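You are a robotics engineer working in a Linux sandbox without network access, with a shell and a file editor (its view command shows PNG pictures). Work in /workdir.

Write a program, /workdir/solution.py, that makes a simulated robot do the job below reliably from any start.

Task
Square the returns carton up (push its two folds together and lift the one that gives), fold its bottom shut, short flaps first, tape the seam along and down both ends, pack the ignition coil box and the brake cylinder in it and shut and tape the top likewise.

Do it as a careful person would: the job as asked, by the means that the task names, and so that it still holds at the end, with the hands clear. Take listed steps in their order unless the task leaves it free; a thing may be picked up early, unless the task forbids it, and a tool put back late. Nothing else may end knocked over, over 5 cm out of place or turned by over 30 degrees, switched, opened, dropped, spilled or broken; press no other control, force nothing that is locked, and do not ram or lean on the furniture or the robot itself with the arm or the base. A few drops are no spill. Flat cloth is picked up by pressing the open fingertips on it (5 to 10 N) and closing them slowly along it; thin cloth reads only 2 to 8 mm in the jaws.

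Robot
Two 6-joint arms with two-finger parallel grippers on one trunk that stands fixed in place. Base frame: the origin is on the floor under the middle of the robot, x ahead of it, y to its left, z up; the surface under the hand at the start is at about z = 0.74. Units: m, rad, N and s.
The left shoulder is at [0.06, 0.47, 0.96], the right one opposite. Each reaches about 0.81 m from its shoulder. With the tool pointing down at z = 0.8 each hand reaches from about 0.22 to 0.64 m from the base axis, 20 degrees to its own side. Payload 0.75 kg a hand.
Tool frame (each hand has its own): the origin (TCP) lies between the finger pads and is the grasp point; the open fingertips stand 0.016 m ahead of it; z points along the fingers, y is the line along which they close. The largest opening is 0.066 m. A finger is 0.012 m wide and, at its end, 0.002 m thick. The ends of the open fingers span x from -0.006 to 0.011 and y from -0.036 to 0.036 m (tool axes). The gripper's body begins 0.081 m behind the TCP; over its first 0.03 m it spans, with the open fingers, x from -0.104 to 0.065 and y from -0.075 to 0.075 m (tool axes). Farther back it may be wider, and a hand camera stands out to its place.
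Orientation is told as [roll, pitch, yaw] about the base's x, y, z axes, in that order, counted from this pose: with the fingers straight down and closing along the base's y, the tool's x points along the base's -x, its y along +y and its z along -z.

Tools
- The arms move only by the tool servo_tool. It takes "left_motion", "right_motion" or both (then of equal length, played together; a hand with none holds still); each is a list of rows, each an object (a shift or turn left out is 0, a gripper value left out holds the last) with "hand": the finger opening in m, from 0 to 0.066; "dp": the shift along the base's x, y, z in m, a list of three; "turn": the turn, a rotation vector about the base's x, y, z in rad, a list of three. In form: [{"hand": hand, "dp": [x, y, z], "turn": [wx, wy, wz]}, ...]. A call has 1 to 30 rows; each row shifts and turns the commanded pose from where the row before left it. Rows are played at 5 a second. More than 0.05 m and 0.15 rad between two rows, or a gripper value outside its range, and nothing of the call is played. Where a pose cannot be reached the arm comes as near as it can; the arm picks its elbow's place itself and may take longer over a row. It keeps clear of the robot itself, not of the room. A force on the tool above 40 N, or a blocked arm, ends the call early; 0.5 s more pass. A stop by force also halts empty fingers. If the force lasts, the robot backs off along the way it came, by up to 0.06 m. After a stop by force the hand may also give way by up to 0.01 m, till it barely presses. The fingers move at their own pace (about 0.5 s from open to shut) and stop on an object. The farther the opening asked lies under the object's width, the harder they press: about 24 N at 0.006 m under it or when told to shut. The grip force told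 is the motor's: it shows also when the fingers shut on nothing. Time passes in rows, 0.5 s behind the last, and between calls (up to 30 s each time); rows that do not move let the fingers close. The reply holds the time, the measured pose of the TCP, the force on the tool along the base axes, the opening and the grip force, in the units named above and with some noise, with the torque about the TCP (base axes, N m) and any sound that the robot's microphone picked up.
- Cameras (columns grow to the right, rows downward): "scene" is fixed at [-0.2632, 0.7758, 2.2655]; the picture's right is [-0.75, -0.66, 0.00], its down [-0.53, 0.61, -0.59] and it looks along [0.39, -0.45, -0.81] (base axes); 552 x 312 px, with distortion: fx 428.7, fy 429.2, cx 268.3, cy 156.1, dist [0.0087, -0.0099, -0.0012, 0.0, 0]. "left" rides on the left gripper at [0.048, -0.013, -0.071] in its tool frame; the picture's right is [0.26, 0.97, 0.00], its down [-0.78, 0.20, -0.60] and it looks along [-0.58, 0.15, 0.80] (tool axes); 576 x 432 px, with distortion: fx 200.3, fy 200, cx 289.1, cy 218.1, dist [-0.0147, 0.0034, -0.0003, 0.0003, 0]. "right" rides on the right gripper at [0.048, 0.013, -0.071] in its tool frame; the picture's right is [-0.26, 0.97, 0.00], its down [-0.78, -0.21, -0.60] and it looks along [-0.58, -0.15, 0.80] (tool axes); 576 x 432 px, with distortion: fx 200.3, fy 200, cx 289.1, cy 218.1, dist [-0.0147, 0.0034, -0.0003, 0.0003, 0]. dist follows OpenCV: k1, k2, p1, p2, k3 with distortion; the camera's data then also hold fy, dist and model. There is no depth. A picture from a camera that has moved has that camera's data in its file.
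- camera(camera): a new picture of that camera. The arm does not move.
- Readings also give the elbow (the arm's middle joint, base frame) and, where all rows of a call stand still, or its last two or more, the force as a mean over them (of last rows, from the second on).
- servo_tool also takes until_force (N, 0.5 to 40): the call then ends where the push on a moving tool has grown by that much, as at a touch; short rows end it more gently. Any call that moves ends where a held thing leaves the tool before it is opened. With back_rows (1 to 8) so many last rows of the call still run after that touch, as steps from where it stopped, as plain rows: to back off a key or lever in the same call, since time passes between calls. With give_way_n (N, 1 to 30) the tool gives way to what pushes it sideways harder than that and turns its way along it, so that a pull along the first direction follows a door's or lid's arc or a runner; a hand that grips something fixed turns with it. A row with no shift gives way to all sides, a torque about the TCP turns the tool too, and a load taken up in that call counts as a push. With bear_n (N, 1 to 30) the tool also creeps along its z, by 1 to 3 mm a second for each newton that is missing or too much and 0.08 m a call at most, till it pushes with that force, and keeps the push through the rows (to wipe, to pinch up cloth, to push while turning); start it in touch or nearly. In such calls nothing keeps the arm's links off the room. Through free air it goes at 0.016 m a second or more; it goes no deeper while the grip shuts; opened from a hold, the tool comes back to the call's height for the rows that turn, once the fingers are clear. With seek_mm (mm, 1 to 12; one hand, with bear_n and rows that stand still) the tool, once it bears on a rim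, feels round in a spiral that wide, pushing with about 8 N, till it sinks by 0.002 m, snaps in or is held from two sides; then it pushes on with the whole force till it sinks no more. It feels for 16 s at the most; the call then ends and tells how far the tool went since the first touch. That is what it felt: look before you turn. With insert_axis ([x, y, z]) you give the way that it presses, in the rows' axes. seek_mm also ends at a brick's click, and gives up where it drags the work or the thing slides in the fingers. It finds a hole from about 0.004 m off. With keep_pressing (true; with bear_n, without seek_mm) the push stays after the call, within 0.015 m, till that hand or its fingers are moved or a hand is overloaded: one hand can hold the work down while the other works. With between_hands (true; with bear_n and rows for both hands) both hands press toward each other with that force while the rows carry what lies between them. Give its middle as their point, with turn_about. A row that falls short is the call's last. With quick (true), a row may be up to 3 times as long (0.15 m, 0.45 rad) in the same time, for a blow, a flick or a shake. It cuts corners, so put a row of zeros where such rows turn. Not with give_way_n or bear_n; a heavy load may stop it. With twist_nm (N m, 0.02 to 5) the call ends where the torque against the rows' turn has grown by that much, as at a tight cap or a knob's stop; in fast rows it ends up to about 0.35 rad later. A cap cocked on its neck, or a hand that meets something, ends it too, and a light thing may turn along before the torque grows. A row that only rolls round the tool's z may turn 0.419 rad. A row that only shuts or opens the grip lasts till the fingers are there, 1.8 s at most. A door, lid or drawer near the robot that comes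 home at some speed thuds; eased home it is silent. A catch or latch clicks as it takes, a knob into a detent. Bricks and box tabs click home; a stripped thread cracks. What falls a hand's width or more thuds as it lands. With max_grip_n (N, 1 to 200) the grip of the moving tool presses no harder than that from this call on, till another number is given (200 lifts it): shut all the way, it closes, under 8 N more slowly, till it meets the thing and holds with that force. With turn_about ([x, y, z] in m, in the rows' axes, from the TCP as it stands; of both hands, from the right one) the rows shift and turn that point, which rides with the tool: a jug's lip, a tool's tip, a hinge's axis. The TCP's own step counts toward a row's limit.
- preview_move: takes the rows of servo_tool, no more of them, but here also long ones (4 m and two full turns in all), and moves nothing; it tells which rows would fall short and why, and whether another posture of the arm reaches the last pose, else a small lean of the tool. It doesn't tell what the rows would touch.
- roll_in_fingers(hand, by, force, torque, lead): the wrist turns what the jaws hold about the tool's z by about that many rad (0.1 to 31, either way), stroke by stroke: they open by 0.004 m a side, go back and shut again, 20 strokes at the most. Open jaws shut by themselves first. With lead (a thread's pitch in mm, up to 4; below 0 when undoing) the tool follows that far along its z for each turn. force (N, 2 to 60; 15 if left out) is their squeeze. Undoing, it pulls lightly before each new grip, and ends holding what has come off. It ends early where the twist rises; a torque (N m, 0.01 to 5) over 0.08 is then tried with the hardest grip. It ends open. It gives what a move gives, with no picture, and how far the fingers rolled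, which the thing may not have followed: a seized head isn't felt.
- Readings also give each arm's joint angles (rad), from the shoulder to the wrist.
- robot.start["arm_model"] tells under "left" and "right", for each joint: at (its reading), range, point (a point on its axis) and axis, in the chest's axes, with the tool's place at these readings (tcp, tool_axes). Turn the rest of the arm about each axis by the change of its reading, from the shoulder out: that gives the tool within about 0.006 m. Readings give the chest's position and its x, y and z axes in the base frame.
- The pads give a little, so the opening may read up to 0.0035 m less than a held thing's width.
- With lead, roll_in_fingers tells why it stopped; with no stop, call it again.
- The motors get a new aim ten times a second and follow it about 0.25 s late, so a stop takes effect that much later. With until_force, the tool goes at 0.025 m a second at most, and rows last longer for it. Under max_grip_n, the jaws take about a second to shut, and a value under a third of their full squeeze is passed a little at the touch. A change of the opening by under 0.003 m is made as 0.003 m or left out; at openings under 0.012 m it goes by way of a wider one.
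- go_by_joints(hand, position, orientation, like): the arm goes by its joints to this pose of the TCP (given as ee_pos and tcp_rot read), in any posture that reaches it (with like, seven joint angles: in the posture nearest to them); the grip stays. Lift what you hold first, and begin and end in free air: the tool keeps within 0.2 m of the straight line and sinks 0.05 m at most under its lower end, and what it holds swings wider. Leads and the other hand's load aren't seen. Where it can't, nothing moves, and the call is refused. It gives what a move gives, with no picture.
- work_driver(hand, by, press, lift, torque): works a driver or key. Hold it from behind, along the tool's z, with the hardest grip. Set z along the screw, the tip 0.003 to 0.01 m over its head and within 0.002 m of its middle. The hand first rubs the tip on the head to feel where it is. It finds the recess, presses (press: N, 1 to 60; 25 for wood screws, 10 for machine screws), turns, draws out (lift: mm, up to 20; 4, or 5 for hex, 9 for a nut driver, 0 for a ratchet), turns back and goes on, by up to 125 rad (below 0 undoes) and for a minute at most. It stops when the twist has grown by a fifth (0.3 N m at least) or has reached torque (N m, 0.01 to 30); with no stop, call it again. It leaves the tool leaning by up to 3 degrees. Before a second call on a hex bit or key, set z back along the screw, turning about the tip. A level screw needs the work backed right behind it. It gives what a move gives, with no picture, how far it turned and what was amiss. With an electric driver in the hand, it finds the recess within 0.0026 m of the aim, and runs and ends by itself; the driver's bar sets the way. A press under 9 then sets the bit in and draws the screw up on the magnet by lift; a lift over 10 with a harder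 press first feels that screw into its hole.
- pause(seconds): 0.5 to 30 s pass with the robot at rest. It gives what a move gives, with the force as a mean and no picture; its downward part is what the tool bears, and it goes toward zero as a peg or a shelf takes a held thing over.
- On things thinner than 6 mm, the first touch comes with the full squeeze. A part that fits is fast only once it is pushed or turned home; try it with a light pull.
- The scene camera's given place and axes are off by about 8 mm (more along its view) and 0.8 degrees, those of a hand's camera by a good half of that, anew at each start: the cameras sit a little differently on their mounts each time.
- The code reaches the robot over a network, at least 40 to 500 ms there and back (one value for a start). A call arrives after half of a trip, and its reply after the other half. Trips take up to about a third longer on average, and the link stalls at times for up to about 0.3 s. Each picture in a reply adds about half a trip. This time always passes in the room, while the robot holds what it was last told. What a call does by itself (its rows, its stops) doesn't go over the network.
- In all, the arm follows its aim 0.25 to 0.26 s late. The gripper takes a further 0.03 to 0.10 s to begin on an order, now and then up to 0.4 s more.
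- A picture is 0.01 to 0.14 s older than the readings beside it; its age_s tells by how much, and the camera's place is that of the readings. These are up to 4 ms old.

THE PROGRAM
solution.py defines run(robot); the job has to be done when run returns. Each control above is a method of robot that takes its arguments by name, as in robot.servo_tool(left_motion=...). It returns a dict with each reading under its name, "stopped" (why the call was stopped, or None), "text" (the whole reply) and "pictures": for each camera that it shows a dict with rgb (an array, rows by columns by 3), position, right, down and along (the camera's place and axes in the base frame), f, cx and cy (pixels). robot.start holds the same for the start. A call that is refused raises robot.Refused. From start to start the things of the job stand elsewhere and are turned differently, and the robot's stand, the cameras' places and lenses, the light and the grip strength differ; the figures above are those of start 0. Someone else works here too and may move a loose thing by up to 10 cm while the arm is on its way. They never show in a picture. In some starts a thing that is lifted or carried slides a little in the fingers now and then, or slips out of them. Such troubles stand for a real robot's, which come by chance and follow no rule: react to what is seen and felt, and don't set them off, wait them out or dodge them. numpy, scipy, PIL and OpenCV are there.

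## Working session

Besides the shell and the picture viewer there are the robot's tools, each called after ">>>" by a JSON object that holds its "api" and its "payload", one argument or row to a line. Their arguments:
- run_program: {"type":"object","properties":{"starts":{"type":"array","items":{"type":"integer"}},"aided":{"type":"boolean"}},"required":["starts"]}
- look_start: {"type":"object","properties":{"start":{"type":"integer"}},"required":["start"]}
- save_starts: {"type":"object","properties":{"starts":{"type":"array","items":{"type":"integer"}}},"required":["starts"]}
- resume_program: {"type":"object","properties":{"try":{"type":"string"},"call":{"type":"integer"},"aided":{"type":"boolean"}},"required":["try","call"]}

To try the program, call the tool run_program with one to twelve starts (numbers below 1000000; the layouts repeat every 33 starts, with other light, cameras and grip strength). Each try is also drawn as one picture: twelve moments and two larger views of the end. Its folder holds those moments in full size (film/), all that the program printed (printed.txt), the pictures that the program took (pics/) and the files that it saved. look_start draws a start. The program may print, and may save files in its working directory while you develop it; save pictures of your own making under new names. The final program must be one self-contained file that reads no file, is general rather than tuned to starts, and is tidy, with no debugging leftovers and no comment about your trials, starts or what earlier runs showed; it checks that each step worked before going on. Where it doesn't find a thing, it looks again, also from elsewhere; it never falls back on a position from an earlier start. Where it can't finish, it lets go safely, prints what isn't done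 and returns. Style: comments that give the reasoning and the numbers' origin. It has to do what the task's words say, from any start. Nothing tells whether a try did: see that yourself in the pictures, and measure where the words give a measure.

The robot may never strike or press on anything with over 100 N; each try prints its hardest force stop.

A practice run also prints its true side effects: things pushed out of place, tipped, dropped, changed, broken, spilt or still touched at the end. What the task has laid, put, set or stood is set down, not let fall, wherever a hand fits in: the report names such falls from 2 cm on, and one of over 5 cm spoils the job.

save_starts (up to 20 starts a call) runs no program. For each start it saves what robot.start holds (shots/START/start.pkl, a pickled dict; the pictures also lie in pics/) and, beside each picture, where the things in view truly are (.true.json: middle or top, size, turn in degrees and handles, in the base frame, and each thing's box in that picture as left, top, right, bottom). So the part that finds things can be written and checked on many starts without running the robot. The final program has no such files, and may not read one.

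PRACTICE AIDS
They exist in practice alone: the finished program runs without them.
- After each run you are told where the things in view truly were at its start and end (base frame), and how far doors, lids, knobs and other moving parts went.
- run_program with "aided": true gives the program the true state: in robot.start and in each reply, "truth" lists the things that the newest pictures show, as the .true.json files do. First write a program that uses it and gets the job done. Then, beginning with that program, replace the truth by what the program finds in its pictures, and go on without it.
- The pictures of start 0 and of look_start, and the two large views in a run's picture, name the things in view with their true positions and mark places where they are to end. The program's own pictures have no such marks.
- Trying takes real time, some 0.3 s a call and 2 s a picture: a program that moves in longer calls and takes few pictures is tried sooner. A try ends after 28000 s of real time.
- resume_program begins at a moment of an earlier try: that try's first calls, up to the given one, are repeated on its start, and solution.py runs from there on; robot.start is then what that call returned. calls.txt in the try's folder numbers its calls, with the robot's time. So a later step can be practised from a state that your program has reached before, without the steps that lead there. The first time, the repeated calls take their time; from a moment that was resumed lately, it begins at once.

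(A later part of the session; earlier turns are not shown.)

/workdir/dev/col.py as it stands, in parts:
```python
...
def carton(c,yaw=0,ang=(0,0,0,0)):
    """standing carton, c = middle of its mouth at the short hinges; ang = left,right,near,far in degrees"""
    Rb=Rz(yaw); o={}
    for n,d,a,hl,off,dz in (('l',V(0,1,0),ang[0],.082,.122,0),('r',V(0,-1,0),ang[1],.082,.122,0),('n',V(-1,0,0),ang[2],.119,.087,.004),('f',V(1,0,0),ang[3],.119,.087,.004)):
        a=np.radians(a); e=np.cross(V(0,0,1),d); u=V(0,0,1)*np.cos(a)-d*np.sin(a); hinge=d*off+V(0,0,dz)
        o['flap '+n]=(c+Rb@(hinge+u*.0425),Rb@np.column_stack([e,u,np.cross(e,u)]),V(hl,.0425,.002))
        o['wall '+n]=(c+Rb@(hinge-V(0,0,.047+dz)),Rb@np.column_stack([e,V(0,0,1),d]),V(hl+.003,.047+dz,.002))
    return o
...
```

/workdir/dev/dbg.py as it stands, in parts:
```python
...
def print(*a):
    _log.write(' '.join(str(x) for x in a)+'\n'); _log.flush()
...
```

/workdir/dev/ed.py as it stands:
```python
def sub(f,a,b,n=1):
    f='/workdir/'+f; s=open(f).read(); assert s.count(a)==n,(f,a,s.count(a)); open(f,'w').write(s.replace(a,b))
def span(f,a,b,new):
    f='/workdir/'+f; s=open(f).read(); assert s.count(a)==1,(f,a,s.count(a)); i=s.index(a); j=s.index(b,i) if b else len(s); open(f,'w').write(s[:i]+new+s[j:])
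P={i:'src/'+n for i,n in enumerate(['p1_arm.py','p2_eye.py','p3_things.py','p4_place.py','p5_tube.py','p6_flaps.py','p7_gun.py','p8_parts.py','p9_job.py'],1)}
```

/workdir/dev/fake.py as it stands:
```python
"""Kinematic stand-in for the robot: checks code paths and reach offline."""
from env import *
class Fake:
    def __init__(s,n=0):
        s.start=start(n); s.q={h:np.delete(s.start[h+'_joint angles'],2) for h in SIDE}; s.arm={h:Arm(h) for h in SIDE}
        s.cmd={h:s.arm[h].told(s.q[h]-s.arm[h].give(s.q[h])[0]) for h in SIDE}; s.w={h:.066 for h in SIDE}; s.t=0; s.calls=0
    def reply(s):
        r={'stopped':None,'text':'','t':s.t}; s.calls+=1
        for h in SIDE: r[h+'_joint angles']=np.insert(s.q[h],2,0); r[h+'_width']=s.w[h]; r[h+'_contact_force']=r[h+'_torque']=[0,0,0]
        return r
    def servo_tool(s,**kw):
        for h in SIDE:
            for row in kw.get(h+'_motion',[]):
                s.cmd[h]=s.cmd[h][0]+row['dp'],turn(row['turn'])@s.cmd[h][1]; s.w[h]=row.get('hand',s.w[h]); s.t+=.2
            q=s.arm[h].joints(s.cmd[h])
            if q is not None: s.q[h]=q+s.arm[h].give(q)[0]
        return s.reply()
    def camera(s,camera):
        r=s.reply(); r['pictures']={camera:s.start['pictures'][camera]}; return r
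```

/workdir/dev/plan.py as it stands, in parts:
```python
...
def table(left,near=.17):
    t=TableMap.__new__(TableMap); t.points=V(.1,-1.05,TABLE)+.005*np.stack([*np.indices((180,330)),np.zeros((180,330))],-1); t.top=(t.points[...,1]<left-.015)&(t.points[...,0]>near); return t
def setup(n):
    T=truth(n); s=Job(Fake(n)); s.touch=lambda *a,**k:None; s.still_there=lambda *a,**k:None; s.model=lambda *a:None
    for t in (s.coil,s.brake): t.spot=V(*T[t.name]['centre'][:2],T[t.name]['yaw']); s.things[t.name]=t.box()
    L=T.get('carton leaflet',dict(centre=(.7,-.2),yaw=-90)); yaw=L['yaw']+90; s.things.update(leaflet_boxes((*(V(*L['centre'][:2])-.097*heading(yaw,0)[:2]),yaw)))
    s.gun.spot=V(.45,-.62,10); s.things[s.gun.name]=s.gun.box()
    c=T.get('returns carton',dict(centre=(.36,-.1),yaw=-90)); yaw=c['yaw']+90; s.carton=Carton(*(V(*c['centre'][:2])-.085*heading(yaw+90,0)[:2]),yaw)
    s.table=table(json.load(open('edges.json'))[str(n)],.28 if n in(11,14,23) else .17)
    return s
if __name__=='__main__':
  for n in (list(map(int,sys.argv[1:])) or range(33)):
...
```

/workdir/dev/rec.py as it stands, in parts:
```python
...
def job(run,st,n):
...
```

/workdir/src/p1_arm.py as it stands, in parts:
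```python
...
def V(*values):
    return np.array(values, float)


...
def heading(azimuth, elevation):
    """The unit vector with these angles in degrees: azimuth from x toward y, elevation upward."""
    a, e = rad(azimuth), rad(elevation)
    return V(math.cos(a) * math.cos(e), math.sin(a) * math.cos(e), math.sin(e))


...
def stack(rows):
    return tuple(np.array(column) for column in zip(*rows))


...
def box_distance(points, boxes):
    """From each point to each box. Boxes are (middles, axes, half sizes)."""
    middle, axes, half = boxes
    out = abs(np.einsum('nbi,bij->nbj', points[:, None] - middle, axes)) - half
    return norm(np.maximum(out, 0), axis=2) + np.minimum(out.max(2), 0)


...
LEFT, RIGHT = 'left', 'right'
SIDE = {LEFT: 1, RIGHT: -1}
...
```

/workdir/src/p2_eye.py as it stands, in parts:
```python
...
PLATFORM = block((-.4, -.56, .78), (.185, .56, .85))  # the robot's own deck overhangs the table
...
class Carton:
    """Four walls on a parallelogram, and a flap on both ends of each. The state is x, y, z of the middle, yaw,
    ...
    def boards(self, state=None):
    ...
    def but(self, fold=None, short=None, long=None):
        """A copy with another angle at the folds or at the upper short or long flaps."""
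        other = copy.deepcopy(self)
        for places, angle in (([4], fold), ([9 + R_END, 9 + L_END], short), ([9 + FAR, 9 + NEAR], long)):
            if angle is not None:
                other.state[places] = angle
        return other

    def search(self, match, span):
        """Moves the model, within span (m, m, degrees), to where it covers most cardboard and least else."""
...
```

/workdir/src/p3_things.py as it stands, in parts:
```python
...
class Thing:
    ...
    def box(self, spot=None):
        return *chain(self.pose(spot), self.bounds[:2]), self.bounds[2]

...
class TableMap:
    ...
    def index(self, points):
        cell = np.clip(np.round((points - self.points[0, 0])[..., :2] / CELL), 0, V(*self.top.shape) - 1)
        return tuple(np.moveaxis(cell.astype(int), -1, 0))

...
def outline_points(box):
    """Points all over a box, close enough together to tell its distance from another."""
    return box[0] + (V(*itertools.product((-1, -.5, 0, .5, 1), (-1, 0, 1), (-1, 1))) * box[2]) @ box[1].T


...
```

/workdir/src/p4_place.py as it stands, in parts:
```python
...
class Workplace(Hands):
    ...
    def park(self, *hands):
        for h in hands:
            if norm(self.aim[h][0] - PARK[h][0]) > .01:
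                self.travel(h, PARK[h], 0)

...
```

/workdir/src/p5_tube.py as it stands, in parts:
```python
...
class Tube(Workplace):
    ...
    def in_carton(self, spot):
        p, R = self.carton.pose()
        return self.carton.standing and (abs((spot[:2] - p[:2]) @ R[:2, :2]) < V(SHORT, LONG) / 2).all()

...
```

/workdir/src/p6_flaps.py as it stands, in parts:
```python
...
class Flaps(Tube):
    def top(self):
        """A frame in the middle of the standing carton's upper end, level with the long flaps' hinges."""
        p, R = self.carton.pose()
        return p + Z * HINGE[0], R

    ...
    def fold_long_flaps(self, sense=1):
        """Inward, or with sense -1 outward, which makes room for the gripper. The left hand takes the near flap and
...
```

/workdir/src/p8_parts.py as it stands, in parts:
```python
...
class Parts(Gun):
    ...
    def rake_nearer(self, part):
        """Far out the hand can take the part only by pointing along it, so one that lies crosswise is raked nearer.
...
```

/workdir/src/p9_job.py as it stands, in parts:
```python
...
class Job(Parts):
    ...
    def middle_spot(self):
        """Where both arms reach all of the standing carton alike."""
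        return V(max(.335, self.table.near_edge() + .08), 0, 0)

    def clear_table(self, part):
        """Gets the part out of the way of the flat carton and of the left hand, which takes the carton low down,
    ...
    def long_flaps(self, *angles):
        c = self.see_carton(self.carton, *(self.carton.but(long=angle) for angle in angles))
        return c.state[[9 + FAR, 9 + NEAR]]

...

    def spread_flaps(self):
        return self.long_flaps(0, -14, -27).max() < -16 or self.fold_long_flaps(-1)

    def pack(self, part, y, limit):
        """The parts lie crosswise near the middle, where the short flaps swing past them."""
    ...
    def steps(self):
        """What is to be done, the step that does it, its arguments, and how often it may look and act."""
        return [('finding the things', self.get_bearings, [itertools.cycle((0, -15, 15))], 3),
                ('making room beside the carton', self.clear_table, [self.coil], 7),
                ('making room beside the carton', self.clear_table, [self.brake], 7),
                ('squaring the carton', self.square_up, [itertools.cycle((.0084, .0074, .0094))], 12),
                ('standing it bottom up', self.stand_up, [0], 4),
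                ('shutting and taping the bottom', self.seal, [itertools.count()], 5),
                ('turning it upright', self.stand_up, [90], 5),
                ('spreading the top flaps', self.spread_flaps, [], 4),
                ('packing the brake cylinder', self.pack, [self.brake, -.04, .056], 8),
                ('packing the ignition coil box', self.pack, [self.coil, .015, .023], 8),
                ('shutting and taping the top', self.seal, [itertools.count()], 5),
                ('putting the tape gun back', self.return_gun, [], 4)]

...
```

```bash
cd /workdir; grep -E 'calib|model|TROUBLE|NOTE|=====' runs/101_start29/log.txt | head -44 | cut -c1-330
```

```text
===== 0 finding the things
calib [(23, 26), (47, 50), (42, 44), (13, 13), (23, 23), (21, 23), (47, 53), (61, 61), (28, 30), (71, 80), (68, 86), (63, 67), (42, 54), (56, 70), (86, 90), (39, 42), (41, 42), (44, 56), (38, 51), (55, 59)] [  0.3344  -0.2426 -26.6122] [ -4   3 -10  15   5  -4  -1   0  -3  -2  -2   1   2   0   4  -7  -4   0] [-11  15  -4  17  -9
===== 1 making room beside the carton
===== 2 making room beside the carton
===== 3 squaring the carton
   model  c(335,-243,747) y-26.6 W2.2 [0 0 0 0 0 0 0 0] | true l(387,-134,749) W2 b:l0,f0,b0 t:l0,f0,b0
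   model  c(346,-164,747) y3.0 W2.1 [0 0 0 1 0 0 0 0] | true l(337,-45,749) W2 b:l0,f0,b0 t:l0,f0,b0
   model  c(348,-156,783) y2.1 W27.0 [0 0 1 1 0 0 0 1] | true l(340,-35,783) W26.5 b:l0,f0,b0 t:l0,r0,f0,b0
   model  c(340,-89,829) y2.4 W91.7 [0 0 1 1 0 1 0 0] | true c(336,-90,829) y3.3 W91.6 b:l0,r0,f0,b0 t:l0,r0,f0,b0
===== 4 standing it bottom up
   model  c(341,-89,829) y2.2 W91.7 [0 0 0 0 0 1 0 0] | true c(336,-90,829) y3.3 W91.6 b:l0,r0,f0,b0 t:l0,r0,f0,b0
   model  c(341,0,875) y-0.8 W89.0 [ 1  1  0 -1  0  1 -2 -1] | true c(334,2,876) y-0.7 W90.3 b:l0,r0,f0,b0 t:l0,r0,f0,b0
===== 5 shutting and taping the bottom
   model  c(341,-1,875) y-0.9 W88.8 [ 1  0  0 -1  1  1 -2 -1] | true c(334,2,876) y-0.7 W90.3 b:l0,r0,f0,b0 t:l0,r0,f0,b0
   model  c(341,-2,874) y-1.4 W89.9 [ 1  0  0 -1 -3 93 -1 94] | true c(334,-1,876) y-0.7 W89.9 b:l96,r96,f0,b0 t:l0,r0,f1,b0
   model  c(346,-6,873) y-9.1 W89.9 [ 1  0 -1  0 53 93 53 95] | true c(338,-5,876) y-8.3 W89.6 b:l96,r96,f54,b54 t:l0,r0,f0,b2
   model  c(345,-6,873) y-9.4 W89.7 [ 1  0 -1  0 52 92 53 95] | true c(338,-5,876) y-8.3 W89.6 b:l96,r96,f54,b54 t:l0,r0,f0,b2
   model  c(321,-199,875) y10.8 W89.5 [ 1  0  0  0 53 91 54 92] | true c(318,-198,876) y10.6 W88.5 b:l96,r96,f54,b54 t:l0,r0,f0,b1
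   model  c(323,-199,874) y10.4 W91.4 [ 1  0  0  0 53 92 53 92] | true c(318,-198,876) y10.6 W88.5 b:l96,r96,f54,b54 t:l0,f0,b1
   model  c(319,-200,874) y10.7 W92.9 [ 0  0  0  0 92 92 88 92] | true c(318,-199,876) y10.6 W88.5 b:l96,r96,f90,b90 t:l0,f0,b2
   model  c(323,-201,874) y10.1 W92.1 [ 0  0  0  0 91 92 88 92] | true c(317,-199,876) y10.4 W88.5 b:l96,r96,f90,b90 t:l0,f0,b1
   model  c(323,-201,874) y10.0 W92.0 [ 0  0  0  0 91 92 87 92] | true c(317,-199,876) y10.4 W88.5 b:l96,r96,f90,b90 t:l0,f0,b1
   model  c(323,-201,874) y10.0 W92.0 [ 0  0  0  0 91 92 88 92] | true c(317,-199,876) y10.4 W88.5 b:l96,r96,f90,b90 t:l0,f0,b1
  NOTE #475 ['heard: thud', 'stopped in row 11 (right hand): the held thing left the tool'] w 0,0
!! TROUBLE return_gun a move was cut short (stopped in row 11 (right hand): the held thing left the tool; the commanded pose is now the measured one)
!! TROUBLE return_gun the tape gun is not found
!! TROUBLE return_gun the tape gun is not found
!! TROUBLE return_gun the tape gun is not found
   model  c(323,-199,874) y9.9 W91.9 [ 0  0  0  0 91 92 87 92] | true c(318,-198,876) y10.2 W88.5 b:l96,r96,f90,b90 t:l0,f0,b1
===== 6 turning it upright
   model  c(323,-199,874) y9.9 W91.9 [ 0  0  0  0 90 92 87 92] | true c(318,-198,876) y10.2 W88.5 b:l96,r96,f90,b90 t:l0,f0,b1
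   model  c(343,0,792) y-4.5 W89.1 [90 92 87 92  1 -1  1  0] | true c(336,-1,792) y-3.1 W88.5 b:l94,r92,f90,b90 t:l0,r0,f0,b1
===== 7 spreading the top flaps
   model  c(343,-1,792) y-4.2 W88.3 [90 92 87 92 -1  0  1  1] | true c(336,-1,792) y-3.1 W88.5 b:l94,r92,f90,b90 t:l0,r0,f0,b1
   model  c(344,0,792) y-5.1 W88.4 [ 90  92  87  92 -13   0 -18   1] | true c(336,0,792) y-3.5 W88.5 b:l93,r92,f90,b90 t:l0,r0,f-24,b-18
   model  c(343,3,792) y-4.4 W88.8 [ 90  91  87  92 -14  -1 -18   0] | true c(336,2,792) y-3.3 W88.5 b:l92,r92,f90,b90 t:l0,r0,f-24,b-18
   model  c(340,7,791) y-4.7 W89.0 [ 90  91  87  92 -15  -1 -18   0] | true c(334,6,792) y-3.0 W88.5 b:l92,r92,f90,b90 t:l0,r0,f-24,b-18
===== 12 end
```

```bash
cd /workdir; cat > dev/errs.py <<'EOF'
"""errs.py runs: the carton's seen place less its true one, by start"""
import sys,glob,re,numpy as np
for r in sys.argv[1:]:
  for d in sorted(glob.glob('/workdir/runs/%03d_start*'%int(r))):
    E=[]
    for l in open(d+'/log.txt'):
        m=re.search(r'model +c\((-?\d+),(-?\d+),(\d+)\) y(\S+) W(\S+) .*true c\((-?\d+),(-?\d+),(\d+)\) y(\S+)',l)
        if m and m[3] in('791','792'): v=list(map(float,m.groups())); E.append((v[0]-v[5],v[1]-v[6],v[3]-v[8]))
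    if E: E=np.array(E); print(d[-11:],len(E),np.median(E,0).round(1),abs(E).max(0).round(1))
EOF
python3 dev/errs.py 97 98 101
```

```text
097_start10 4 [5.5 4.5 0.2] [6.  5.  0.7]
097_start11 6 [ 0.  -1.  -0.6] [3.  3.  0.8]
097_start12 6 [0.5 0.  0.5] [2.  2.  0.7]
097_start13 2 [ 5.5 -1.5  0.2] [6.  2.  0.2]
097_start14 6 [ 5.  -4.5 -1. ] [5.  5.  1.1]
097_start15 3 [7.  4.  0.3] [8.  4.  0.4]
097_start16 3 [ 1.  -6.  -0.3] [1.  6.  0.6]
097_start17 9 [ 7.   0.  -0.3] [8.  2.  0.4]
/097_start5 14 [0.  2.  0.4] [2.  2.  0.4]
/097_start6 4 [ 4.   0.  -0.5] [5.  2.  0.5]
/097_start8 9 [2.  2.  0.8] [2.  3.  1.1]
/097_start9 8 [4.5 3.  0.2] [5.  4.  0.4]
098_start15 9 [7.  3.  0.2] [7.  3.  0.9]
098_start16 1 [-1.  -4.  -0.4] [1.  4.  0.4]
098_start18 4 [ 6.  1. -0.] [8.  5.  0.4]
098_start19 2 [9.5 4.  0. ] [10.   4.   0.2]
098_start20 8 [ 3.5  0.5 -0.6] [4.  1.  0.8]
098_start21 9 [ 5.  -1.  -0.6] [6.  1.  1.3]
098_start22 9 [ 2.   0.  -0.5] [2.  1.  0.6]
098_start24 9 [3.  1.  0.3] [4.  2.  0.7]
098_start26 4 [-3.  -2.  -0.3] [4.  3.  1.1]
/098_start5 10 [ 1.   1.5 -0.1] [2.  2.  0.5]
/098_start7 7 [6.  5.  0.4] [7. 6. 1.]
101_start25 9 [ 6.  -3.  -0.6] [7.  7.  0.9]
101_start27 7 [ 6.   1.  -0.3] [6.  1.  0.5]
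101_start28 5 [ 3.   2.  -0.1] [5.  3.  0.3]
101_start29 5 [ 7.   1.  -1.4] [8.  1.  1.7]
101_start31 9 [ 5.  -2.  -0.1] [6.  2.  0.3]
101_start32 5 [-4.  -2.  -0.3] [4.  2.  0.4]
101_start44 11 [ 0.  0. -1.] [5.  1.  1.1]
/101_start5 8 [1.  2.  0.2] [2.  3.  0.3]
101_start59 2 [-1.  -1.5 -0.4] [1.  3.  0.7]
```

```bash
cd /workdir; cat src/p4_place.py
```

```text
# ---------------------------------------------------------------------------------------------- moving and looking

PARK = {h: (V(.35, .42 * side, 1.09), DOWN) for h, side in SIDE.items()}

# Middles and spans (x, y, yaw) of the table beside the carton, within the arms' reach.
PARTS_AREA, GUN_AREA = (V(.52, .25, 0), (.28, .23, 90)), (V(.48, -.66, 0), (.23, .2, 60))


class Workplace(Hands):
    """Knows what stands around, finds clear ways through it, and takes pictures."""

    def __init__(self, robot):
        super().__init__(robot)
        self.carton, self.table, self.gun_place, self.casts = None, None, None, {}
        self.gun = Thing('tape gun', GUN, GUN_RESTS[0])
        self.coil, self.brake = Thing('ignition coil box', COIL_BOX), Thing('brake cylinder', BRAKE_CYLINDER)
        self.load = {h: np.zeros((0, 4)) for h in SIDE}  # balls that fill what a hand holds, in the tool's axes
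        # Boxes by name. Till it is seen, the leaflet is taken to stand as near as leaves room for the flat carton.
        self.things = leaflet_boxes((.45, -.15, 0), .4)

    def room(self, carton=True):
        boxes = [TABLE_TOP, *DECK, *self.things.values()]
        return stack(boxes + (list(zip(*self.carton.boards())) if carton and self.carton else []))

    def beside(self, thing):
        """The boxes that a hand has to keep clear of when it goes down to this thing."""
        boards = [box for box in zip(*self.carton.boards()) if box[0][2] > TABLE + .02 or not self.carton.standing]
        return [*DECK, *boards, *(box for name, box in self.things.items()
                                  if name != thing.name and not self.in_carton(box[0]))]

    def balls(self, h, q, width=None):
        middles, radii = self.arm[h].balls(q, self.width(h) if width is None else width)
        p, R = self.arm[h].true(q)
        return np.vstack([middles, p + self.load[h][:, :3] @ R.T]), np.r_[radii, self.load[h][:, 3]]

    def gap(self, h, q, width, room):
        middles, radii = self.arm[h].balls(q, width)
        return (box_distance(middles, room).min(1) - radii).min()

    def clearance(self, h, width=None, carton=True):
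        """A function that tells how far the arm at joint angles q is from the room and from the other arm."""
        other = LEFT if h == RIGHT else RIGHT
        room, (others, sizes) = self.room(carton), self.balls(other, self.joints(other))

        def gap(q):
            middles, radii = self.balls(h, q, width)
            apart = (norm(middles[:, None] - others, axis=2) - sizes).min(1) - .01
            return (np.minimum(box_distance(middles, room).min(1), apart) - radii).min()
        return gap

    def travel(self, h, pose, width=None, margin=.025):
        """Goes to the pose by the joints, by way of up to two raised poses if the direct way is not clear."""
        arm, gap = self.arm[h], self.clearance(h, None if width is None else max(width, self.width(h)))
        start, goal = self.q[h], arm.joints(pose)
        if goal is None:
            raise Trouble(f'the {h} hand cannot reach {np.round(pose[0], 2)}')
        ends = [(arm.true(q)[0], gap(q)) for q in (start, goal)]

        def clear(a, b):  # near an end the way may be as tight as the end itself
            return all(gap(q) > min(margin, *(g - .003 + .2 * norm(arm.true(q)[0] - p) for p, g in ends))
                       for q in self.sweep(h, a, b))

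        def raised(pose):
            poses = [shifted(backed(pose, back), Z * up + Y * SIDE[h] * out)
                     for back, up, out in itertools.product((0, .06), (0, .06, .13, .22), (0, .12))]
            return [q for q in map(arm.joints, poses[1:] + [PARK[h]])
                    if q is not None and gap(q) > margin and arm.strain(q, self.burden[h][0][2]) < 1.34]

        ways = [[start, goal]]
        if not clear(start, goal):
            firsts = [start] + [q for q in raised(self.aim[h]) if clear(start, q)]
            lasts = [goal] + [q for q in raised(pose) if clear(q, goal)]
            park = arm.joints(PARK[h])
            ways = [[start, a, *c, b, goal] for a in firsts for b in lasts for c in ([], [park])]
            ways.sort(key=lambda way: norm(np.diff(way, axis=0) * V(2, 2, 2, 1, 1, .5), axis=1).sum())
        for way in ways:
            if all(clear(a, b) for a, b in zip(way[1:-2], way[2:-1])):
                path = [q for a, b in zip(way, way[1:]) if a is not b for q in self.sweep(h, a, b)]
                return self.play({h: [arm.true(q) for q in path + [goal]]},
                                 grip=None if width is None else {h: width}, free=True)
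        raise Trouble(f'no clear way for the {h} hand to {np.round(pose[0], 2)}')

    def park(self, *hands):
        for h in hands:
            if norm(self.aim[h][0] - PARK[h][0]) > .01:
                self.travel(h, PARK[h], 0)

    def let_go(self, h):
        self.holding.discard(h)
        self.load[h], self.nose[h], self.burden[h] = np.zeros((0, 4)), Z * TIP, (0 * Z, 0 * Z)

    def retreat(self):
        """After a mishap: takes the pushes off and draws the hands back and up, as far as they can go."""
        for h in SIDE:
            with contextlib.suppress(Trouble):
                self.to({h: self.pose(h)}, .01, push={h: 0 * Z})
            if self.width(h) < .01:
                self.let_go(h)
        for h in SIDE:
            for back, up in ((0, .12), (0, .06)) if h in self.holding else ((.03, .1), (.07, .04), (.04, 0)):
                with contextlib.suppress(Trouble):
                    self.to({h: shifted(backed(self.aim[h], back), Z * up)}, .015, free=True)
                    break
        for h in [h for h in SIDE if h not in self.holding]:
            with contextlib.suppress(Trouble):
                self.park(h)

    def hiding(self, camera, loads=True):
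        """Boxes that hold the parts of the arms that the camera may see."""
        boxes = []
        for h, arm in self.arm.items():
            q, (p, R), spare = self.joints(h), self.pose(h), .001 if h == camera else .008
            parts = [((0, s * (self.width(h) / 2 + half[1] - .003), z), half) for s in (1, -1) for z, half in (
                (.008, (.011, .005, .01)), (-.01, (.017, .009, .01)), (-.03, (.025, .013, .011)), (-.06, (.03, .016, .02)))]
            parts += [(ball[:3], [.85 * ball[3]] * 3) for ball in self.load[h] if loads]
            if h != camera:
                parts += [((0, 0, -.096), (.024, .077, .017)), ((-.02, 0, -.15), (.085, .035, .075))]
                _, _, elbow, wrist = arm.links(q)
                boxes += [((a + b) / 2, frame(b - a, V(.1, .2, 1)), V(.05, .05, norm(b - a) / 2 + .04))
                          for a, b in ((elbow, wrist), (arm.shoulder, elbow))]
            boxes += [(p + R @ V(*middle), R, V(*half) + spare) for middle, half in parts]
        return boxes

    def picture(self, camera):
        view = View(self.call('camera', camera=camera)['pictures'][camera], self.casts.get(camera))
        view.hidden, self.casts[camera] = self.hiding(camera), view.cast
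        if camera in SIDE:
            view.hand, view.q = camera, self.joints(camera)
            p, R = self.arm[camera].told(view.q)
            view.mount = R.T @ (view.pose[0] - p), R.T @ view.pose[1]
            view.pose = self.arm[camera].camera(view.q, view.mount)
        return view

    def viewpoints(self, h, target, distances, elevations, azimuths=range(0, 360, 30)):
        """Joint angles, clear of everything, that put the target in the half of the picture that the fingers
        leave free: that is 5 degrees off the tool's axis, seen from the camera."""
        gap, out = self.clearance(h, 0), []
        for distance, elevation, azimuth, roll in itertools.product(distances, elevations, azimuths, range(0, 360, 40)):
            R = frame(-heading(azimuth, elevation), heading(azimuth + 90, 0)) @ about(Z, roll) @ about(Y, 5)
            q = self.arm[h].joints((target + distance * heading(azimuth, elevation) - R @ V(.048, 0, -.071), R))
            if q is not None and q[4] > .3 and .6 < q[2] < 2.6 and q[1] > -.8 and abs(q[5]) < 2.7 and abs(q[3]) < 1.8 and gap(q) > .04:
                out.append(q)
        return out

    def look(self, h, target, azimuth, elevation, distance):
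        """A picture from about this direction."""
        if h in self.holding:
            raise Trouble(f'the {h} hand is not free')
        choice = self.viewpoints(h, target, (distance, distance + .08), (elevation - 10, elevation, elevation + 12),
                                 azimuth + V(-50, -25, 0, 25, 50))
        choice = choice or self.viewpoints(h, target, (distance, distance + .15), (35, 50, 65))
        wish = target + distance * heading(azimuth, elevation)

        def cost(q):
            p, R = self.arm[h].true(q)
            return 10 * norm(p + R @ V(.048, 0, -.071) - wish) + .3 * norm(q - self.q[h]) + abs(R[2, 1])

        for q in sorted(choice, key=cost)[:4]:
            with contextlib.suppress(Trouble):
                self.travel(h, self.arm[h].true(q), 0)
                return self.picture(h)
        raise Trouble(f'the {h} hand cannot look at {np.round(target, 2)}')

    def locate(self, thing, views, near, span, **options):
        others = [*DECK, *self.things.values(), *zip(*self.carton.boards())]
        return thing.locate(views, near, span, self.table, others, **options)

    def find(self, h, thing, near, span, distance, **options):
        """Two pictures from above, and more from other sides while those do not show the thing."""
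        self.things.pop(thing.name, None)
        views, toward = [], np.degrees(math.atan2(*(self.arm[h].shoulder[:2] - near[:2])[::-1]))
        for azimuths in ((-45, 45), (-100, 100)):
            views += [self.look(h, thing.box(near)[0], toward + azimuth, 62, distance) for azimuth in azimuths]
            quality = self.locate(thing, views, near, span, **options)
            LOG('  find', thing.name, thing.spot, thing.rest[2], round(quality, 2))
            if quality > .4:
                self.things[thing.name] = thing.box()
                return True
        if quality < .15:  # else it is worth a closer look
            thing.spot = None
        return False

    def see_thing(self, h, thing, areas, **options):
        """Measures it from near by: where it was last seen, else wherever it shows in one of the areas."""
        for area in [None, *areas]:
            if area:
                self.find(h, thing, *area, .42, **options)
            if thing.spot is not None and self.find(h, thing, thing.spot, (.1, .1, 30), .26, **options):
                return
        raise Trouble(f'the {thing.name} is not found')

    def still_there(self, h, thing):
        """A last look from just above it, as someone may have moved it meanwhile."""
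        others = [box for name, box in self.things.items() if name != thing.name]
        view = self.picture(h)
        gains = Match([view], thing.colours, 2, others).covered(placed(thing.pose(), thing.solids))
        quality = gains.sum() / (abs(gains).sum() + 50)
        LOG('  still there', thing.name, round(quality, 2), round(abs(gains).sum()))
        if quality < .3 and abs(gains).sum() > 100:
            raise Trouble(f'the {thing.name} has been moved')

    def find_flat_carton(self, lean):
        """Looks from above in three ways, with the arms out of the fixed camera's way."""
        self.park(*SIDE)
        views = [self.picture('scene'), self.picture(LEFT)]
        for place, pitch in ((V(.3, -.17, 1.13), 0), (V(.33, -.2, 1.13), -22)):
            self.travel(RIGHT, (place, about(X, lean) @ about(Y, pitch) @ DOWN))
            views.append(self.picture(RIGHT))
        self.carton = Carton(.38, -.2, 0)
        self.carton.search(Match(views, [cardboard], 4, DECK), (.2, .25, 40))

    def calibrate(self):
        """Finds each arm's errors from ten pictures of the flat carton, taken in postures as unlike as can be.
        That brings the hands from 2 to 6 degrees off to within about 2 mm. Gives the pictures."""
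        views = []
        for h in (RIGHT, LEFT):
            choice = np.array(self.viewpoints(h, self.carton.pose()[0], (.27, .35, .46), (48, 62, 78)))
            choice, weights = choice[[self.arm[h].true(q)[0][2] > .9 for q in choice]], V(1.5, 1.5, 1.5, 1.5, 1.5, .7)
            chosen = [choice[norm(choice - self.q[h], axis=1).argmin()]]
            while len(chosen) < 10:
                chosen.append(choice[norm((choice[:, None] - chosen) * weights, axis=2).min(1).argmax()])
            while chosen:
                q = chosen.pop(int(np.argmin(norm(chosen - self.q[h], axis=1))))
                self.travel(h, self.arm[h].true(q))
                views.append(self.picture(h))
            self.park(h)

        def scene(x):
            state, errors = self.carton.state.copy(), dict(zip(SIDE, x[3:].reshape(2, -1)))
            state[[0, 1, 3]] = x[:3]
            return self.carton.boards(state), [self.arm[v.hand].camera(v.q, v.mount, errors[v.hand]) for v in views]

        x, hits = track(views, scene, np.r_[self.carton.state[[0, 1, 3]], np.zeros(36)],
                           np.r_[.03, .03, 6, Arm.SPREAD, Arm.SPREAD], (36, 28, 20, 14, 8, 5, 3, 3))
        LOG('calib', [(int(h.sum()), len(h)) for h in hits], x[:3], *np.round(x[3:].reshape(2, -1) * 1000).astype(int))
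        if sum(h.sum() < .5 * len(h) for h in hits) > 1:
            raise Trouble('the flat carton is not found')
        self.carton.state[[0, 1, 3]] = x[:3]
        for h, error in zip(SIDE, x[3:].reshape(2, -1)):
            self.arm[h].error = error
            self.aim[h] = self.arm[h].true(self.q[h])
        for view in views:
            view.pose = self.arm[view.hand].camera(view.q, view.mount)
        return views

    def survey(self, views):
        """Maps the table, and finds the leaflet and where things lie that the hands must keep clear of."""
        views = views + [self.look(h, V(x, y, TABLE), azimuth, 58, .42) for h, x, y, azimuth in (
            (LEFT, .35, .25, 110), (LEFT, .5, .3, 200), (LEFT, .65, .2, 160), (RIGHT, .55, -.35, 215),
            (RIGHT, .45, -.65, 90), (RIGHT, .6, -.65, 170))]
        self.things = leaflet_boxes(TableMap(views).leaflet())
        self.table = TableMap(views, self.things.values())
        for h, thing, area in ((RIGHT, self.gun, GUN_AREA), (LEFT, self.coil, PARTS_AREA), (LEFT, self.brake, PARTS_AREA)):
            quality = self.locate(thing, views, *area)
            LOG('  survey', thing.name, thing.spot, round(quality, 2))
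            if quality < .4 and not self.find(h, thing, *area, .42):
                raise Trouble(f'the {thing.name} is not found')
            self.things[thing.name] = thing.box()
        self.park(*SIDE)
```

```bash
cd /workdir/dev; cat > e_tmp.py <<'EOF'
from ed import *
sub(P[9],'''    def spread_flaps(self):
        return self.long_flaps(0, -14, -27).max() < -16 or self.fold_long_flaps(-1)
''','''    def spread_flaps(self, limits):
        """The far flap swings along the line of sight, so its angle is seen only roughly: less is asked each time."""
        return self.long_flaps(0, -14, -27).mean() < next(limits) or self.fold_long_flaps(-1)
''')
sub(P[9],"self.spread_flaps, [], 4)","self.spread_flaps, [itertools.count(-22, 6)], 4)")
EOF
python3 e_tmp.py
cat > mc.py <<'EOF'
"""mc.py seed layouts: the part planner with parts moved by up to 10 cm at random moments"""
from plan import *
def one(n,seed):
    rng=np.random.default_rng(seed*100+n); s=setup(n); o=['%2d'%n]; s.see_thing=lambda *a,**k:None; when=rng.integers(0,4); count=[0]
    def someone(part):
        count[0]+=1
        if count[0]-1!=when: return
        for _ in range(200):
            spot=part.spot+V(*heading(rng.uniform(0,360),0)[:2]*rng.uniform(.05,.1),rng.uniform(-25,25)); pts=outline_points(part.box(spot))
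            others=[b for k,b in s.things.items() if k!=part.name]+list(zip(*s.carton.boards()))+[PLATFORM]
            if s.table.top[s.table.index(pts)].all() and box_distance(pts,stack(others)).min()>.01: break
        part.spot=spot; s.things[part.name]=part.box(); o.append('MOVED%s(%.2f %.2f %d)'%(part.name[0],*spot)); return True
    def mv(part,grasp,pick,lift,place,spot):
        if someone(part): return
        o.append("%s%d,%d>(%.2f %.2f)"%(part.name[0],np.degrees(np.arcsin(abs(grasp[1][0,2]))),np.degrees(np.arctan(abs(grasp[1][1,2]/grasp[1][2,2])))+.5,*spot[:2])); part.spot=spot; s.things[part.name]=part.box()
    def sw(part):
        o.append('RAKE'+part.name[0]); Parts.rake_nearer(s,part); s.things[part.name]=part.box(); s.park(LEFT)
    s.move_part=mv; s.rake_nearer=sw; s.park(*SIDE)
    try:
        for p in (s.coil,s.brake):
            for i in range(7):
                if s.clear_table(p): break
            else: o.append('LOOP')
        s.carton=Carton(*s.middle_spot(),True,90,90,0).but(long=-24); s.see_carton=lambda *a:s.carton; s.see_packed=lambda p:s.in_carton(p.spot); o.append('||')
        for p,y,l in ((s.brake,-.04,.056),(s.coil,.015,.023)):
            for i in range(8):
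                if s.pack(p,y,l): break
            else: o.append('LOOP')
    except Trouble as e: o.append('TROUBLE %s [seed %d coil %s brake %s]'%(e,seed,s.coil.spot.round(3),s.brake.spot.round(3)))
    return ' '.join(o)
def safe(a):
    try: return one(*a)
    except KeyError: return '%d no truth'%a[0]
if __name__=='__main__':
    import multiprocessing as mp
    with mp.Pool(os.cpu_count()) as pool:
        for r in pool.imap(safe,[(n,seed) for seed in range(int(sys.argv[1]),int(sys.argv[2])) for n in range(33)]): print(r,flush=True)
EOF
nproc; (time OMP_NUM_THREADS=1 OPENBLAS_NUM_THREADS=1 timeout 560 python3 mc.py 0 3 > /tmp/mc.txt) 2>&1 | grep real; wc -l /tmp/mc.txt; grep -E 'TROUBLE|LOOP' /tmp/mc.txt; grep -c MOVED /tmp/mc.txt
```

```text
2
real	2m0.504s
99 /tmp/mc.txt
21 b45,10>(0.62 0.20) || MOVEDb(0.64 0.12 112) RAKEb TROUBLE the brake cylinder is out of reach [seed 1 coil [0.503 0.188 6.   ] brake [  0.635   0.118 112.168]]
21 b45,10>(0.62 0.20) || MOVEDb(0.63 0.15 89) RAKEb TROUBLE the brake cylinder is out of reach [seed 2 coil [0.503 0.188 6.   ] brake [ 0.632  0.15  89.836]]
26 i0,0>(0.50 0.20) || b29,0>(0.28 0.24) b0,10>(0.32 -0.04) MOVEDi(0.47 0.11 106) RAKEi TROUBLE the ignition coil box is out of reach [seed 2 coil [  0.471   0.107 106.477] brake [ 0.322 -0.04   0.   ]]
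30 b29,10>(0.64 0.22) || b14,10>(0.35 -0.04) MOVEDi(0.45 0.14 -42) RAKEi TROUBLE the ignition coil box is out of reach [seed 2 coil [  0.454   0.143 -42.348] brake [ 0.348 -0.04   0.   ]]
84
```

```bash
cd /workdir; cat > dev/moves.py <<'EOF'
"""moves.py runs: jumps of the parts that the robot did not cause"""
import sys,glob,re,numpy as np
for r in sys.argv[1:]:
  for d in sorted(glob.glob('/workdir/runs/%03d_start*'%int(r))):
    last={}; stage=0; o=[]; tr=''
    for l in open(d+'/log.txt'):
        if l.startswith('====='): stage=int(l.split()[1])
        if 'TROUBLE' in l: tr=l[11:70].strip()
        m=re.match(r'\s+(survey|find) (ignition coil box|brake cylinder|tape gun) \[([^\]]*)\].* (\S+)$',l)
        if m and float(m[4])>.4:
            v=np.array(m[3].split(),float); k=m[2][0]
            if k in last and np.hypot(*(v-last[k][0])[:2])>.025 and (last[k][1] is None or np.hypot(*(v-last[k][1])[:2])>.025): o.append('s%d %s (%.2f %.2f %d)>(%.2f %.2f %d) d%.0f [%s]'%(stage,k,*last[k][0],*v,1000*np.hypot(*(v-last[k][0])[:2]),tr[-34:]))
            last[k]=[v,None]; tr=''
        m=re.match(r'\s+plan (ignition coil box|brake cylinder) \[[^\]]*\] (None|\[([^\]]*)\])',l)
        if m:
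            if m[3]: last[m[1][0]][1]=np.array(m[3].split(),float)
            else: o.append('rake')
    if [x for x in o if x!='rake']: print(d[-11:],' | '.join(o))
EOF
python3 dev/moves.py 95 96 97 98 101
```

```text
095_start27 rake | s0 i (0.72 0.28 -97)>(0.61 0.28 -83) d107 []
096_start13 s1 i (0.42 0.24 -5)>(0.52 0.34 0) d144 [] | s2 b (0.29 0.20 -77)>(0.48 0.23 92) d191 []
096_start16 s2 b (0.44 0.28 59)>(0.50 0.27 -3) d63 []
096_start19 s1 i (0.45 0.28 -69)>(0.52 0.34 0) d97 [] | s2 b (0.29 0.21 87)>(0.50 0.24 33) d213 [] | s9 i (0.52 0.34 0)>(0.42 0.35 3) d98 [oil box is not between the fingers] | s9 i (0.42 0.35 3)>(0.42 0.28 1) d75 [ (stopped in row 5 (left hand): th] | s10 t (0.44 -0.68 1)>(0.46 -0.48 10) d207 [ short (stopped in row 21 (right h]
/096_start2 s1 i (0.50 0.16 -40)>(0.48 0.26 90) d104 [] | s5 t (0.55 -0.64 -18)>(0.57 -0.61 -28) d34 [] | s8 b (0.62 0.21 -34)>(0.64 0.13 -29) d84 [ylinder is not between the fingers] | rake | s8 b (0.64 0.13 -29)>(0.60 0.26 60) d137 []
096_start23 s2 b (0.36 0.27 -21)>(0.38 0.38 0) d111 [] | rake | rake | s9 i (0.73 0.24 85)>(0.62 0.27 85) d119 []
/096_start3 s2 b (0.32 0.13 7)>(0.50 0.24 5) d210 [] | rake | rake | s9 i (0.71 0.20 50)>(0.61 0.27 50) d120 []
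096_start30 s2 b (0.34 0.14 -44)>(0.62 0.24 90) d296 []
097_start10 s2 b (0.38 0.30 51)>(0.34 0.35 52) d63 [ylinder is not between the fingers] | s2 b (0.34 0.35 52)>(0.34 0.38 87) d26 [t short (stopped in row 8 (left ha] | s2 b (0.34 0.38 87)>(0.34 0.44 1) d66 []
097_start11 s2 b (0.44 0.32 24)>(0.52 0.34 7) d82 [] | s5 t (0.48 -0.57 -24)>(0.50 -0.55 -28) d30 []
097_start12 s1 i (0.32 0.23 -42)>(0.52 0.34 0) d236 [] | s2 b (0.45 0.19 50)>(0.50 0.24 19) d74 []
097_start13 s1 i (0.42 0.24 -5)>(0.52 0.34 0) d145 [] | s2 b (0.29 0.20 -78)>(0.48 0.23 76) d194 []
097_start14 rake | rake | s9 i (0.63 0.15 43)>(0.55 0.24 42) d121 []
097_start15 s2 b (0.31 0.09 -57)>(0.50 0.24 -1) d242 []
097_start16 s1 i (0.55 0.16 -18)>(0.54 0.24 149) d80 [] | s2 b (0.44 0.28 59)>(0.54 0.10 91) d214 [] | rake | s8 b (0.54 0.10 91)>(0.50 0.08 93) d52 [ the brake cylinder has been moved] | rake | s8 b (0.50 0.08 93)>(0.28 0.28 -1) d296 []
097_start17 s2 b (0.43 0.22 -70)>(0.50 0.34 0) d133 [] | s5 t (0.58 -0.59 -15)>(0.59 -0.57 -19) d27 [] | rake | s9 i (0.67 0.22 -12)>(0.44 0.34 0) d258 []
/097_start5 s2 b (0.29 0.09 -82)>(0.66 0.24 0) d394 [] | s9 i (0.56 0.15 -76)>(0.47 0.19 -101) d92 [oil box is not between the fingers] | rake | rake | s9 i (0.47 0.18 -102)>(0.34 0.24 0) d144 []
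/097_start8 s1 i (0.30 0.21 63)>(0.52 0.30 -1) d239 [] | s2 b (0.48 0.15 56)>(0.51 0.20 33) d55 [] | s5 t (0.62 -0.75 24)>(0.53 -0.81 34) d114 [short (stopped in row 10 (right ha] | s5 t (0.52 -0.81 31)>(0.63 -0.73 24) d131 [] | s10 t (0.63 -0.73 24)>(0.41 -0.82 -11) d240 [ short (stopped in row 27 (right h] | s10 t (0.41 -0.84 -6)>(0.62 -0.74 24) d235 []
/097_start9 rake | s9 i (0.69 0.23 -4)>(0.50 0.30 0) d200 []
098_start15 s2 b (0.31 0.09 -57)>(0.50 0.24 0) d243 [] | rake | s9 i (0.72 0.23 -1)>(0.40 0.24 0) d325 []
098_start16 s1 i (0.55 0.16 -18)>(0.54 0.24 150) d81 [] | s2 b (0.44 0.28 59)>(0.54 0.10 99) d209 [] | s5 t (0.42 -0.71 14)>(0.28 -0.52 51) d232 [ short (stopped in row 7 (right ha] | s5 t (0.28 -0.52 51)>(0.23 -0.46 17) d80 [] | s5 t (0.23 -0.46 17)>(0.42 -0.29 -135) d257 [] | s5 t (0.40 -0.28 -125)>(0.42 -0.29 -136) d27 [] | s5 t (0.42 -0.29 -136)>(0.36 -0.27 -108) d67 [ short (stopped in row 3 (right ha] | s5 t (0.36 -0.27 -108)>(0.40 -0.28 -129) d49 [] | s5 t (0.40 -0.28 -129)>(0.36 -0.27 -108) d49 [ short (stopped in row 3 (right ha] | s5 t (0.36 -0.27 -108)>(0.41 -0.28 -130) d52 [] | rake | s8 b (0.54 0.10 98)>(0.36 0.30 0) d265 [] | s10 t (0.41 -0.28 -130)>(0.41 -0.38 -109) d95 []
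098_start18 s2 b (0.42 0.36 -18)>(0.42 0.44 0) d81 [] | s10 t (0.58 -0.55 7)>(0.55 -0.66 38) d122 [short (stopped in row 5 (right han] | s10 t (0.55 -0.66 38)>(0.59 -0.54 6) d126 []
098_start19 s1 i (0.45 0.28 -70)>(0.52 0.34 0) d101 [] | s2 b (0.29 0.21 88)>(0.50 0.24 3) d215 []
098_start20 s1 i (0.49 0.19 35)>(0.52 0.34 0) d153 [] | s2 b (0.33 0.20 8)>(0.50 0.24 149) d181 []
098_start21 s2 b (0.46 0.08 -35)>(0.64 0.24 0) d239 [] | s5 t (0.55 -0.69 -28)>(0.57 -0.68 -34) d27 [] | s8 b (0.64 0.24 0)>(0.65 0.19 4) d57 [ylinder is not between the fingers] | s8 b (0.65 0.19 4)>(0.66 0.24 69) d49 [pack the left hand is not free]
098_start22 s2 b (0.45 0.28 -34)>(0.51 0.34 -4) d82 []
098_start24 s2 b (0.31 0.29 -66)>(0.56 0.44 -9) d287 [] | s5 t (0.55 -0.48 -14)>(0.56 -0.46 -15) d26 []
098_start25 s2 b (0.45 0.14 -78)>(0.49 0.08 150) d71 [] | rake | rake | s8 b (0.50 0.08 149)>(0.53 0.13 77) d57 [] | rake | rake | rake | rake
098_start26 s1 i (0.39 0.26 0)>(0.48 0.22 90) d104 []
/098_start5 s2 b (0.29 0.09 -82)>(0.66 0.24 0) d395 [] | s8 b (0.66 0.23 -2)>(0.67 0.18 1) d58 [ylinder is not between the fingers]
/098_start7 s1 i (0.48 0.20 -48)>(0.52 0.34 0) d153 [] | s2 b (0.34 0.28 -69)>(0.51 0.24 40) d171 []
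101_start27 rake | rake | s9 i (0.72 0.28 83)>(0.70 0.31 41) d41 [] | rake
101_start28 s2 b (0.38 0.22 -77)>(0.32 0.18 -76) d66 [ylinder is not between the fingers]
101_start31 s9 i (0.55 0.14 79)>(0.59 0.05 89) d100 [oil box is not between the fingers] | rake | rake | rake | rake | rake | rake
101_start32 s2 b (0.87 0.37 -42)>(0.91 0.27 -67) d115 [] | s8 b (0.91 0.27 -67)>(0.92 0.20 -129) d65 [] | rake | rake | s8 b (0.92 0.20 -129)>(0.91 0.09 -108) d110 [the brake cylinder is out of reach] | rake | rake | s8 b (0.91 0.09 -108)>(0.95 0.21 -127) d119 [the brake cylinder is out of reach] | rake | rake
101_start44 s5 t (0.48 -0.57 -24)>(0.50 -0.55 -29) d28 [] | rake
/101_start5 rake | s8 b (0.66 0.24 -10)>(0.60 0.25 -2) d64 [ylinder is not between the fingers]
101_start59 s5 t (0.41 -0.80 0)>(0.43 -0.78 0) d33 [] | rake
```

```bash
cd /workdir/dev; ls ../runs/101_start31/ | grep mark_pack | tr '\n' ' '; ls ../runs/101_start27/ | grep mark_pack | tr '\n' ' '; cat > t_p.py <<'EOF'
from rec import *
def go(run,st,n,which,spot):
    s=job(run,st,n); part=getattr(s,which); part.spot=V(*spot); s.things[part.name]=part.box(); s.see_thing=lambda *a,**k:None; s.see_carton=lambda *a:s.carton; s.see_packed=lambda p:s.in_carton(p.spot)
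    def mv(part,grasp,pick,lift,place,spot): print('  move',np.round(spot,2)); part.spot=spot; s.things[part.name]=part.box()
    def sw(part): Parts.rake_nearer(s,part); print('  raked',part.spot); s.things[part.name]=part.box(); s.park(LEFT)
    s.move_part=mv; s.rake_nearer=sw
    try:
        for i in range(6):
            if s.pack(part,*{'coil':(.015,.023),'brake':(-.04,.056)}[which]): print('packed'); break
    except Trouble as e: print('TROUBLE',e)
if __name__=='__main__':
    a=sys.argv; go(int(a[1]),int(a[2]),int(a[3]),a[4],list(map(float,a[5:8])))
EOF
n=$(ls ../runs/101_start31/ | grep mark_pack | sed 's/[^0-9]//g' | sort -n | tail -3 | head -1); python3 t_p.py 101 31 $n coil .591 .048 89
```

```text
mark_pack_455.pkl mark_pack_492.pkl mark_pack_503.pkl mark_pack_536.pkl mark_pack_555.pkl mark_pack_574.pkl mark_pack_413.pkl mark_pack_449.pkl mark_pack_460.pkl mark_pack_482.pkl mark_pack_513.pkl mark_pack_522.pkl mark_pack_530.pkl   plan ignition coil box [ 0.591  0.048 89.   ] None
  plan ignition coil box [ 0.591  0.048 89.   ] None
TROUBLE the ignition coil box is out of reach
```

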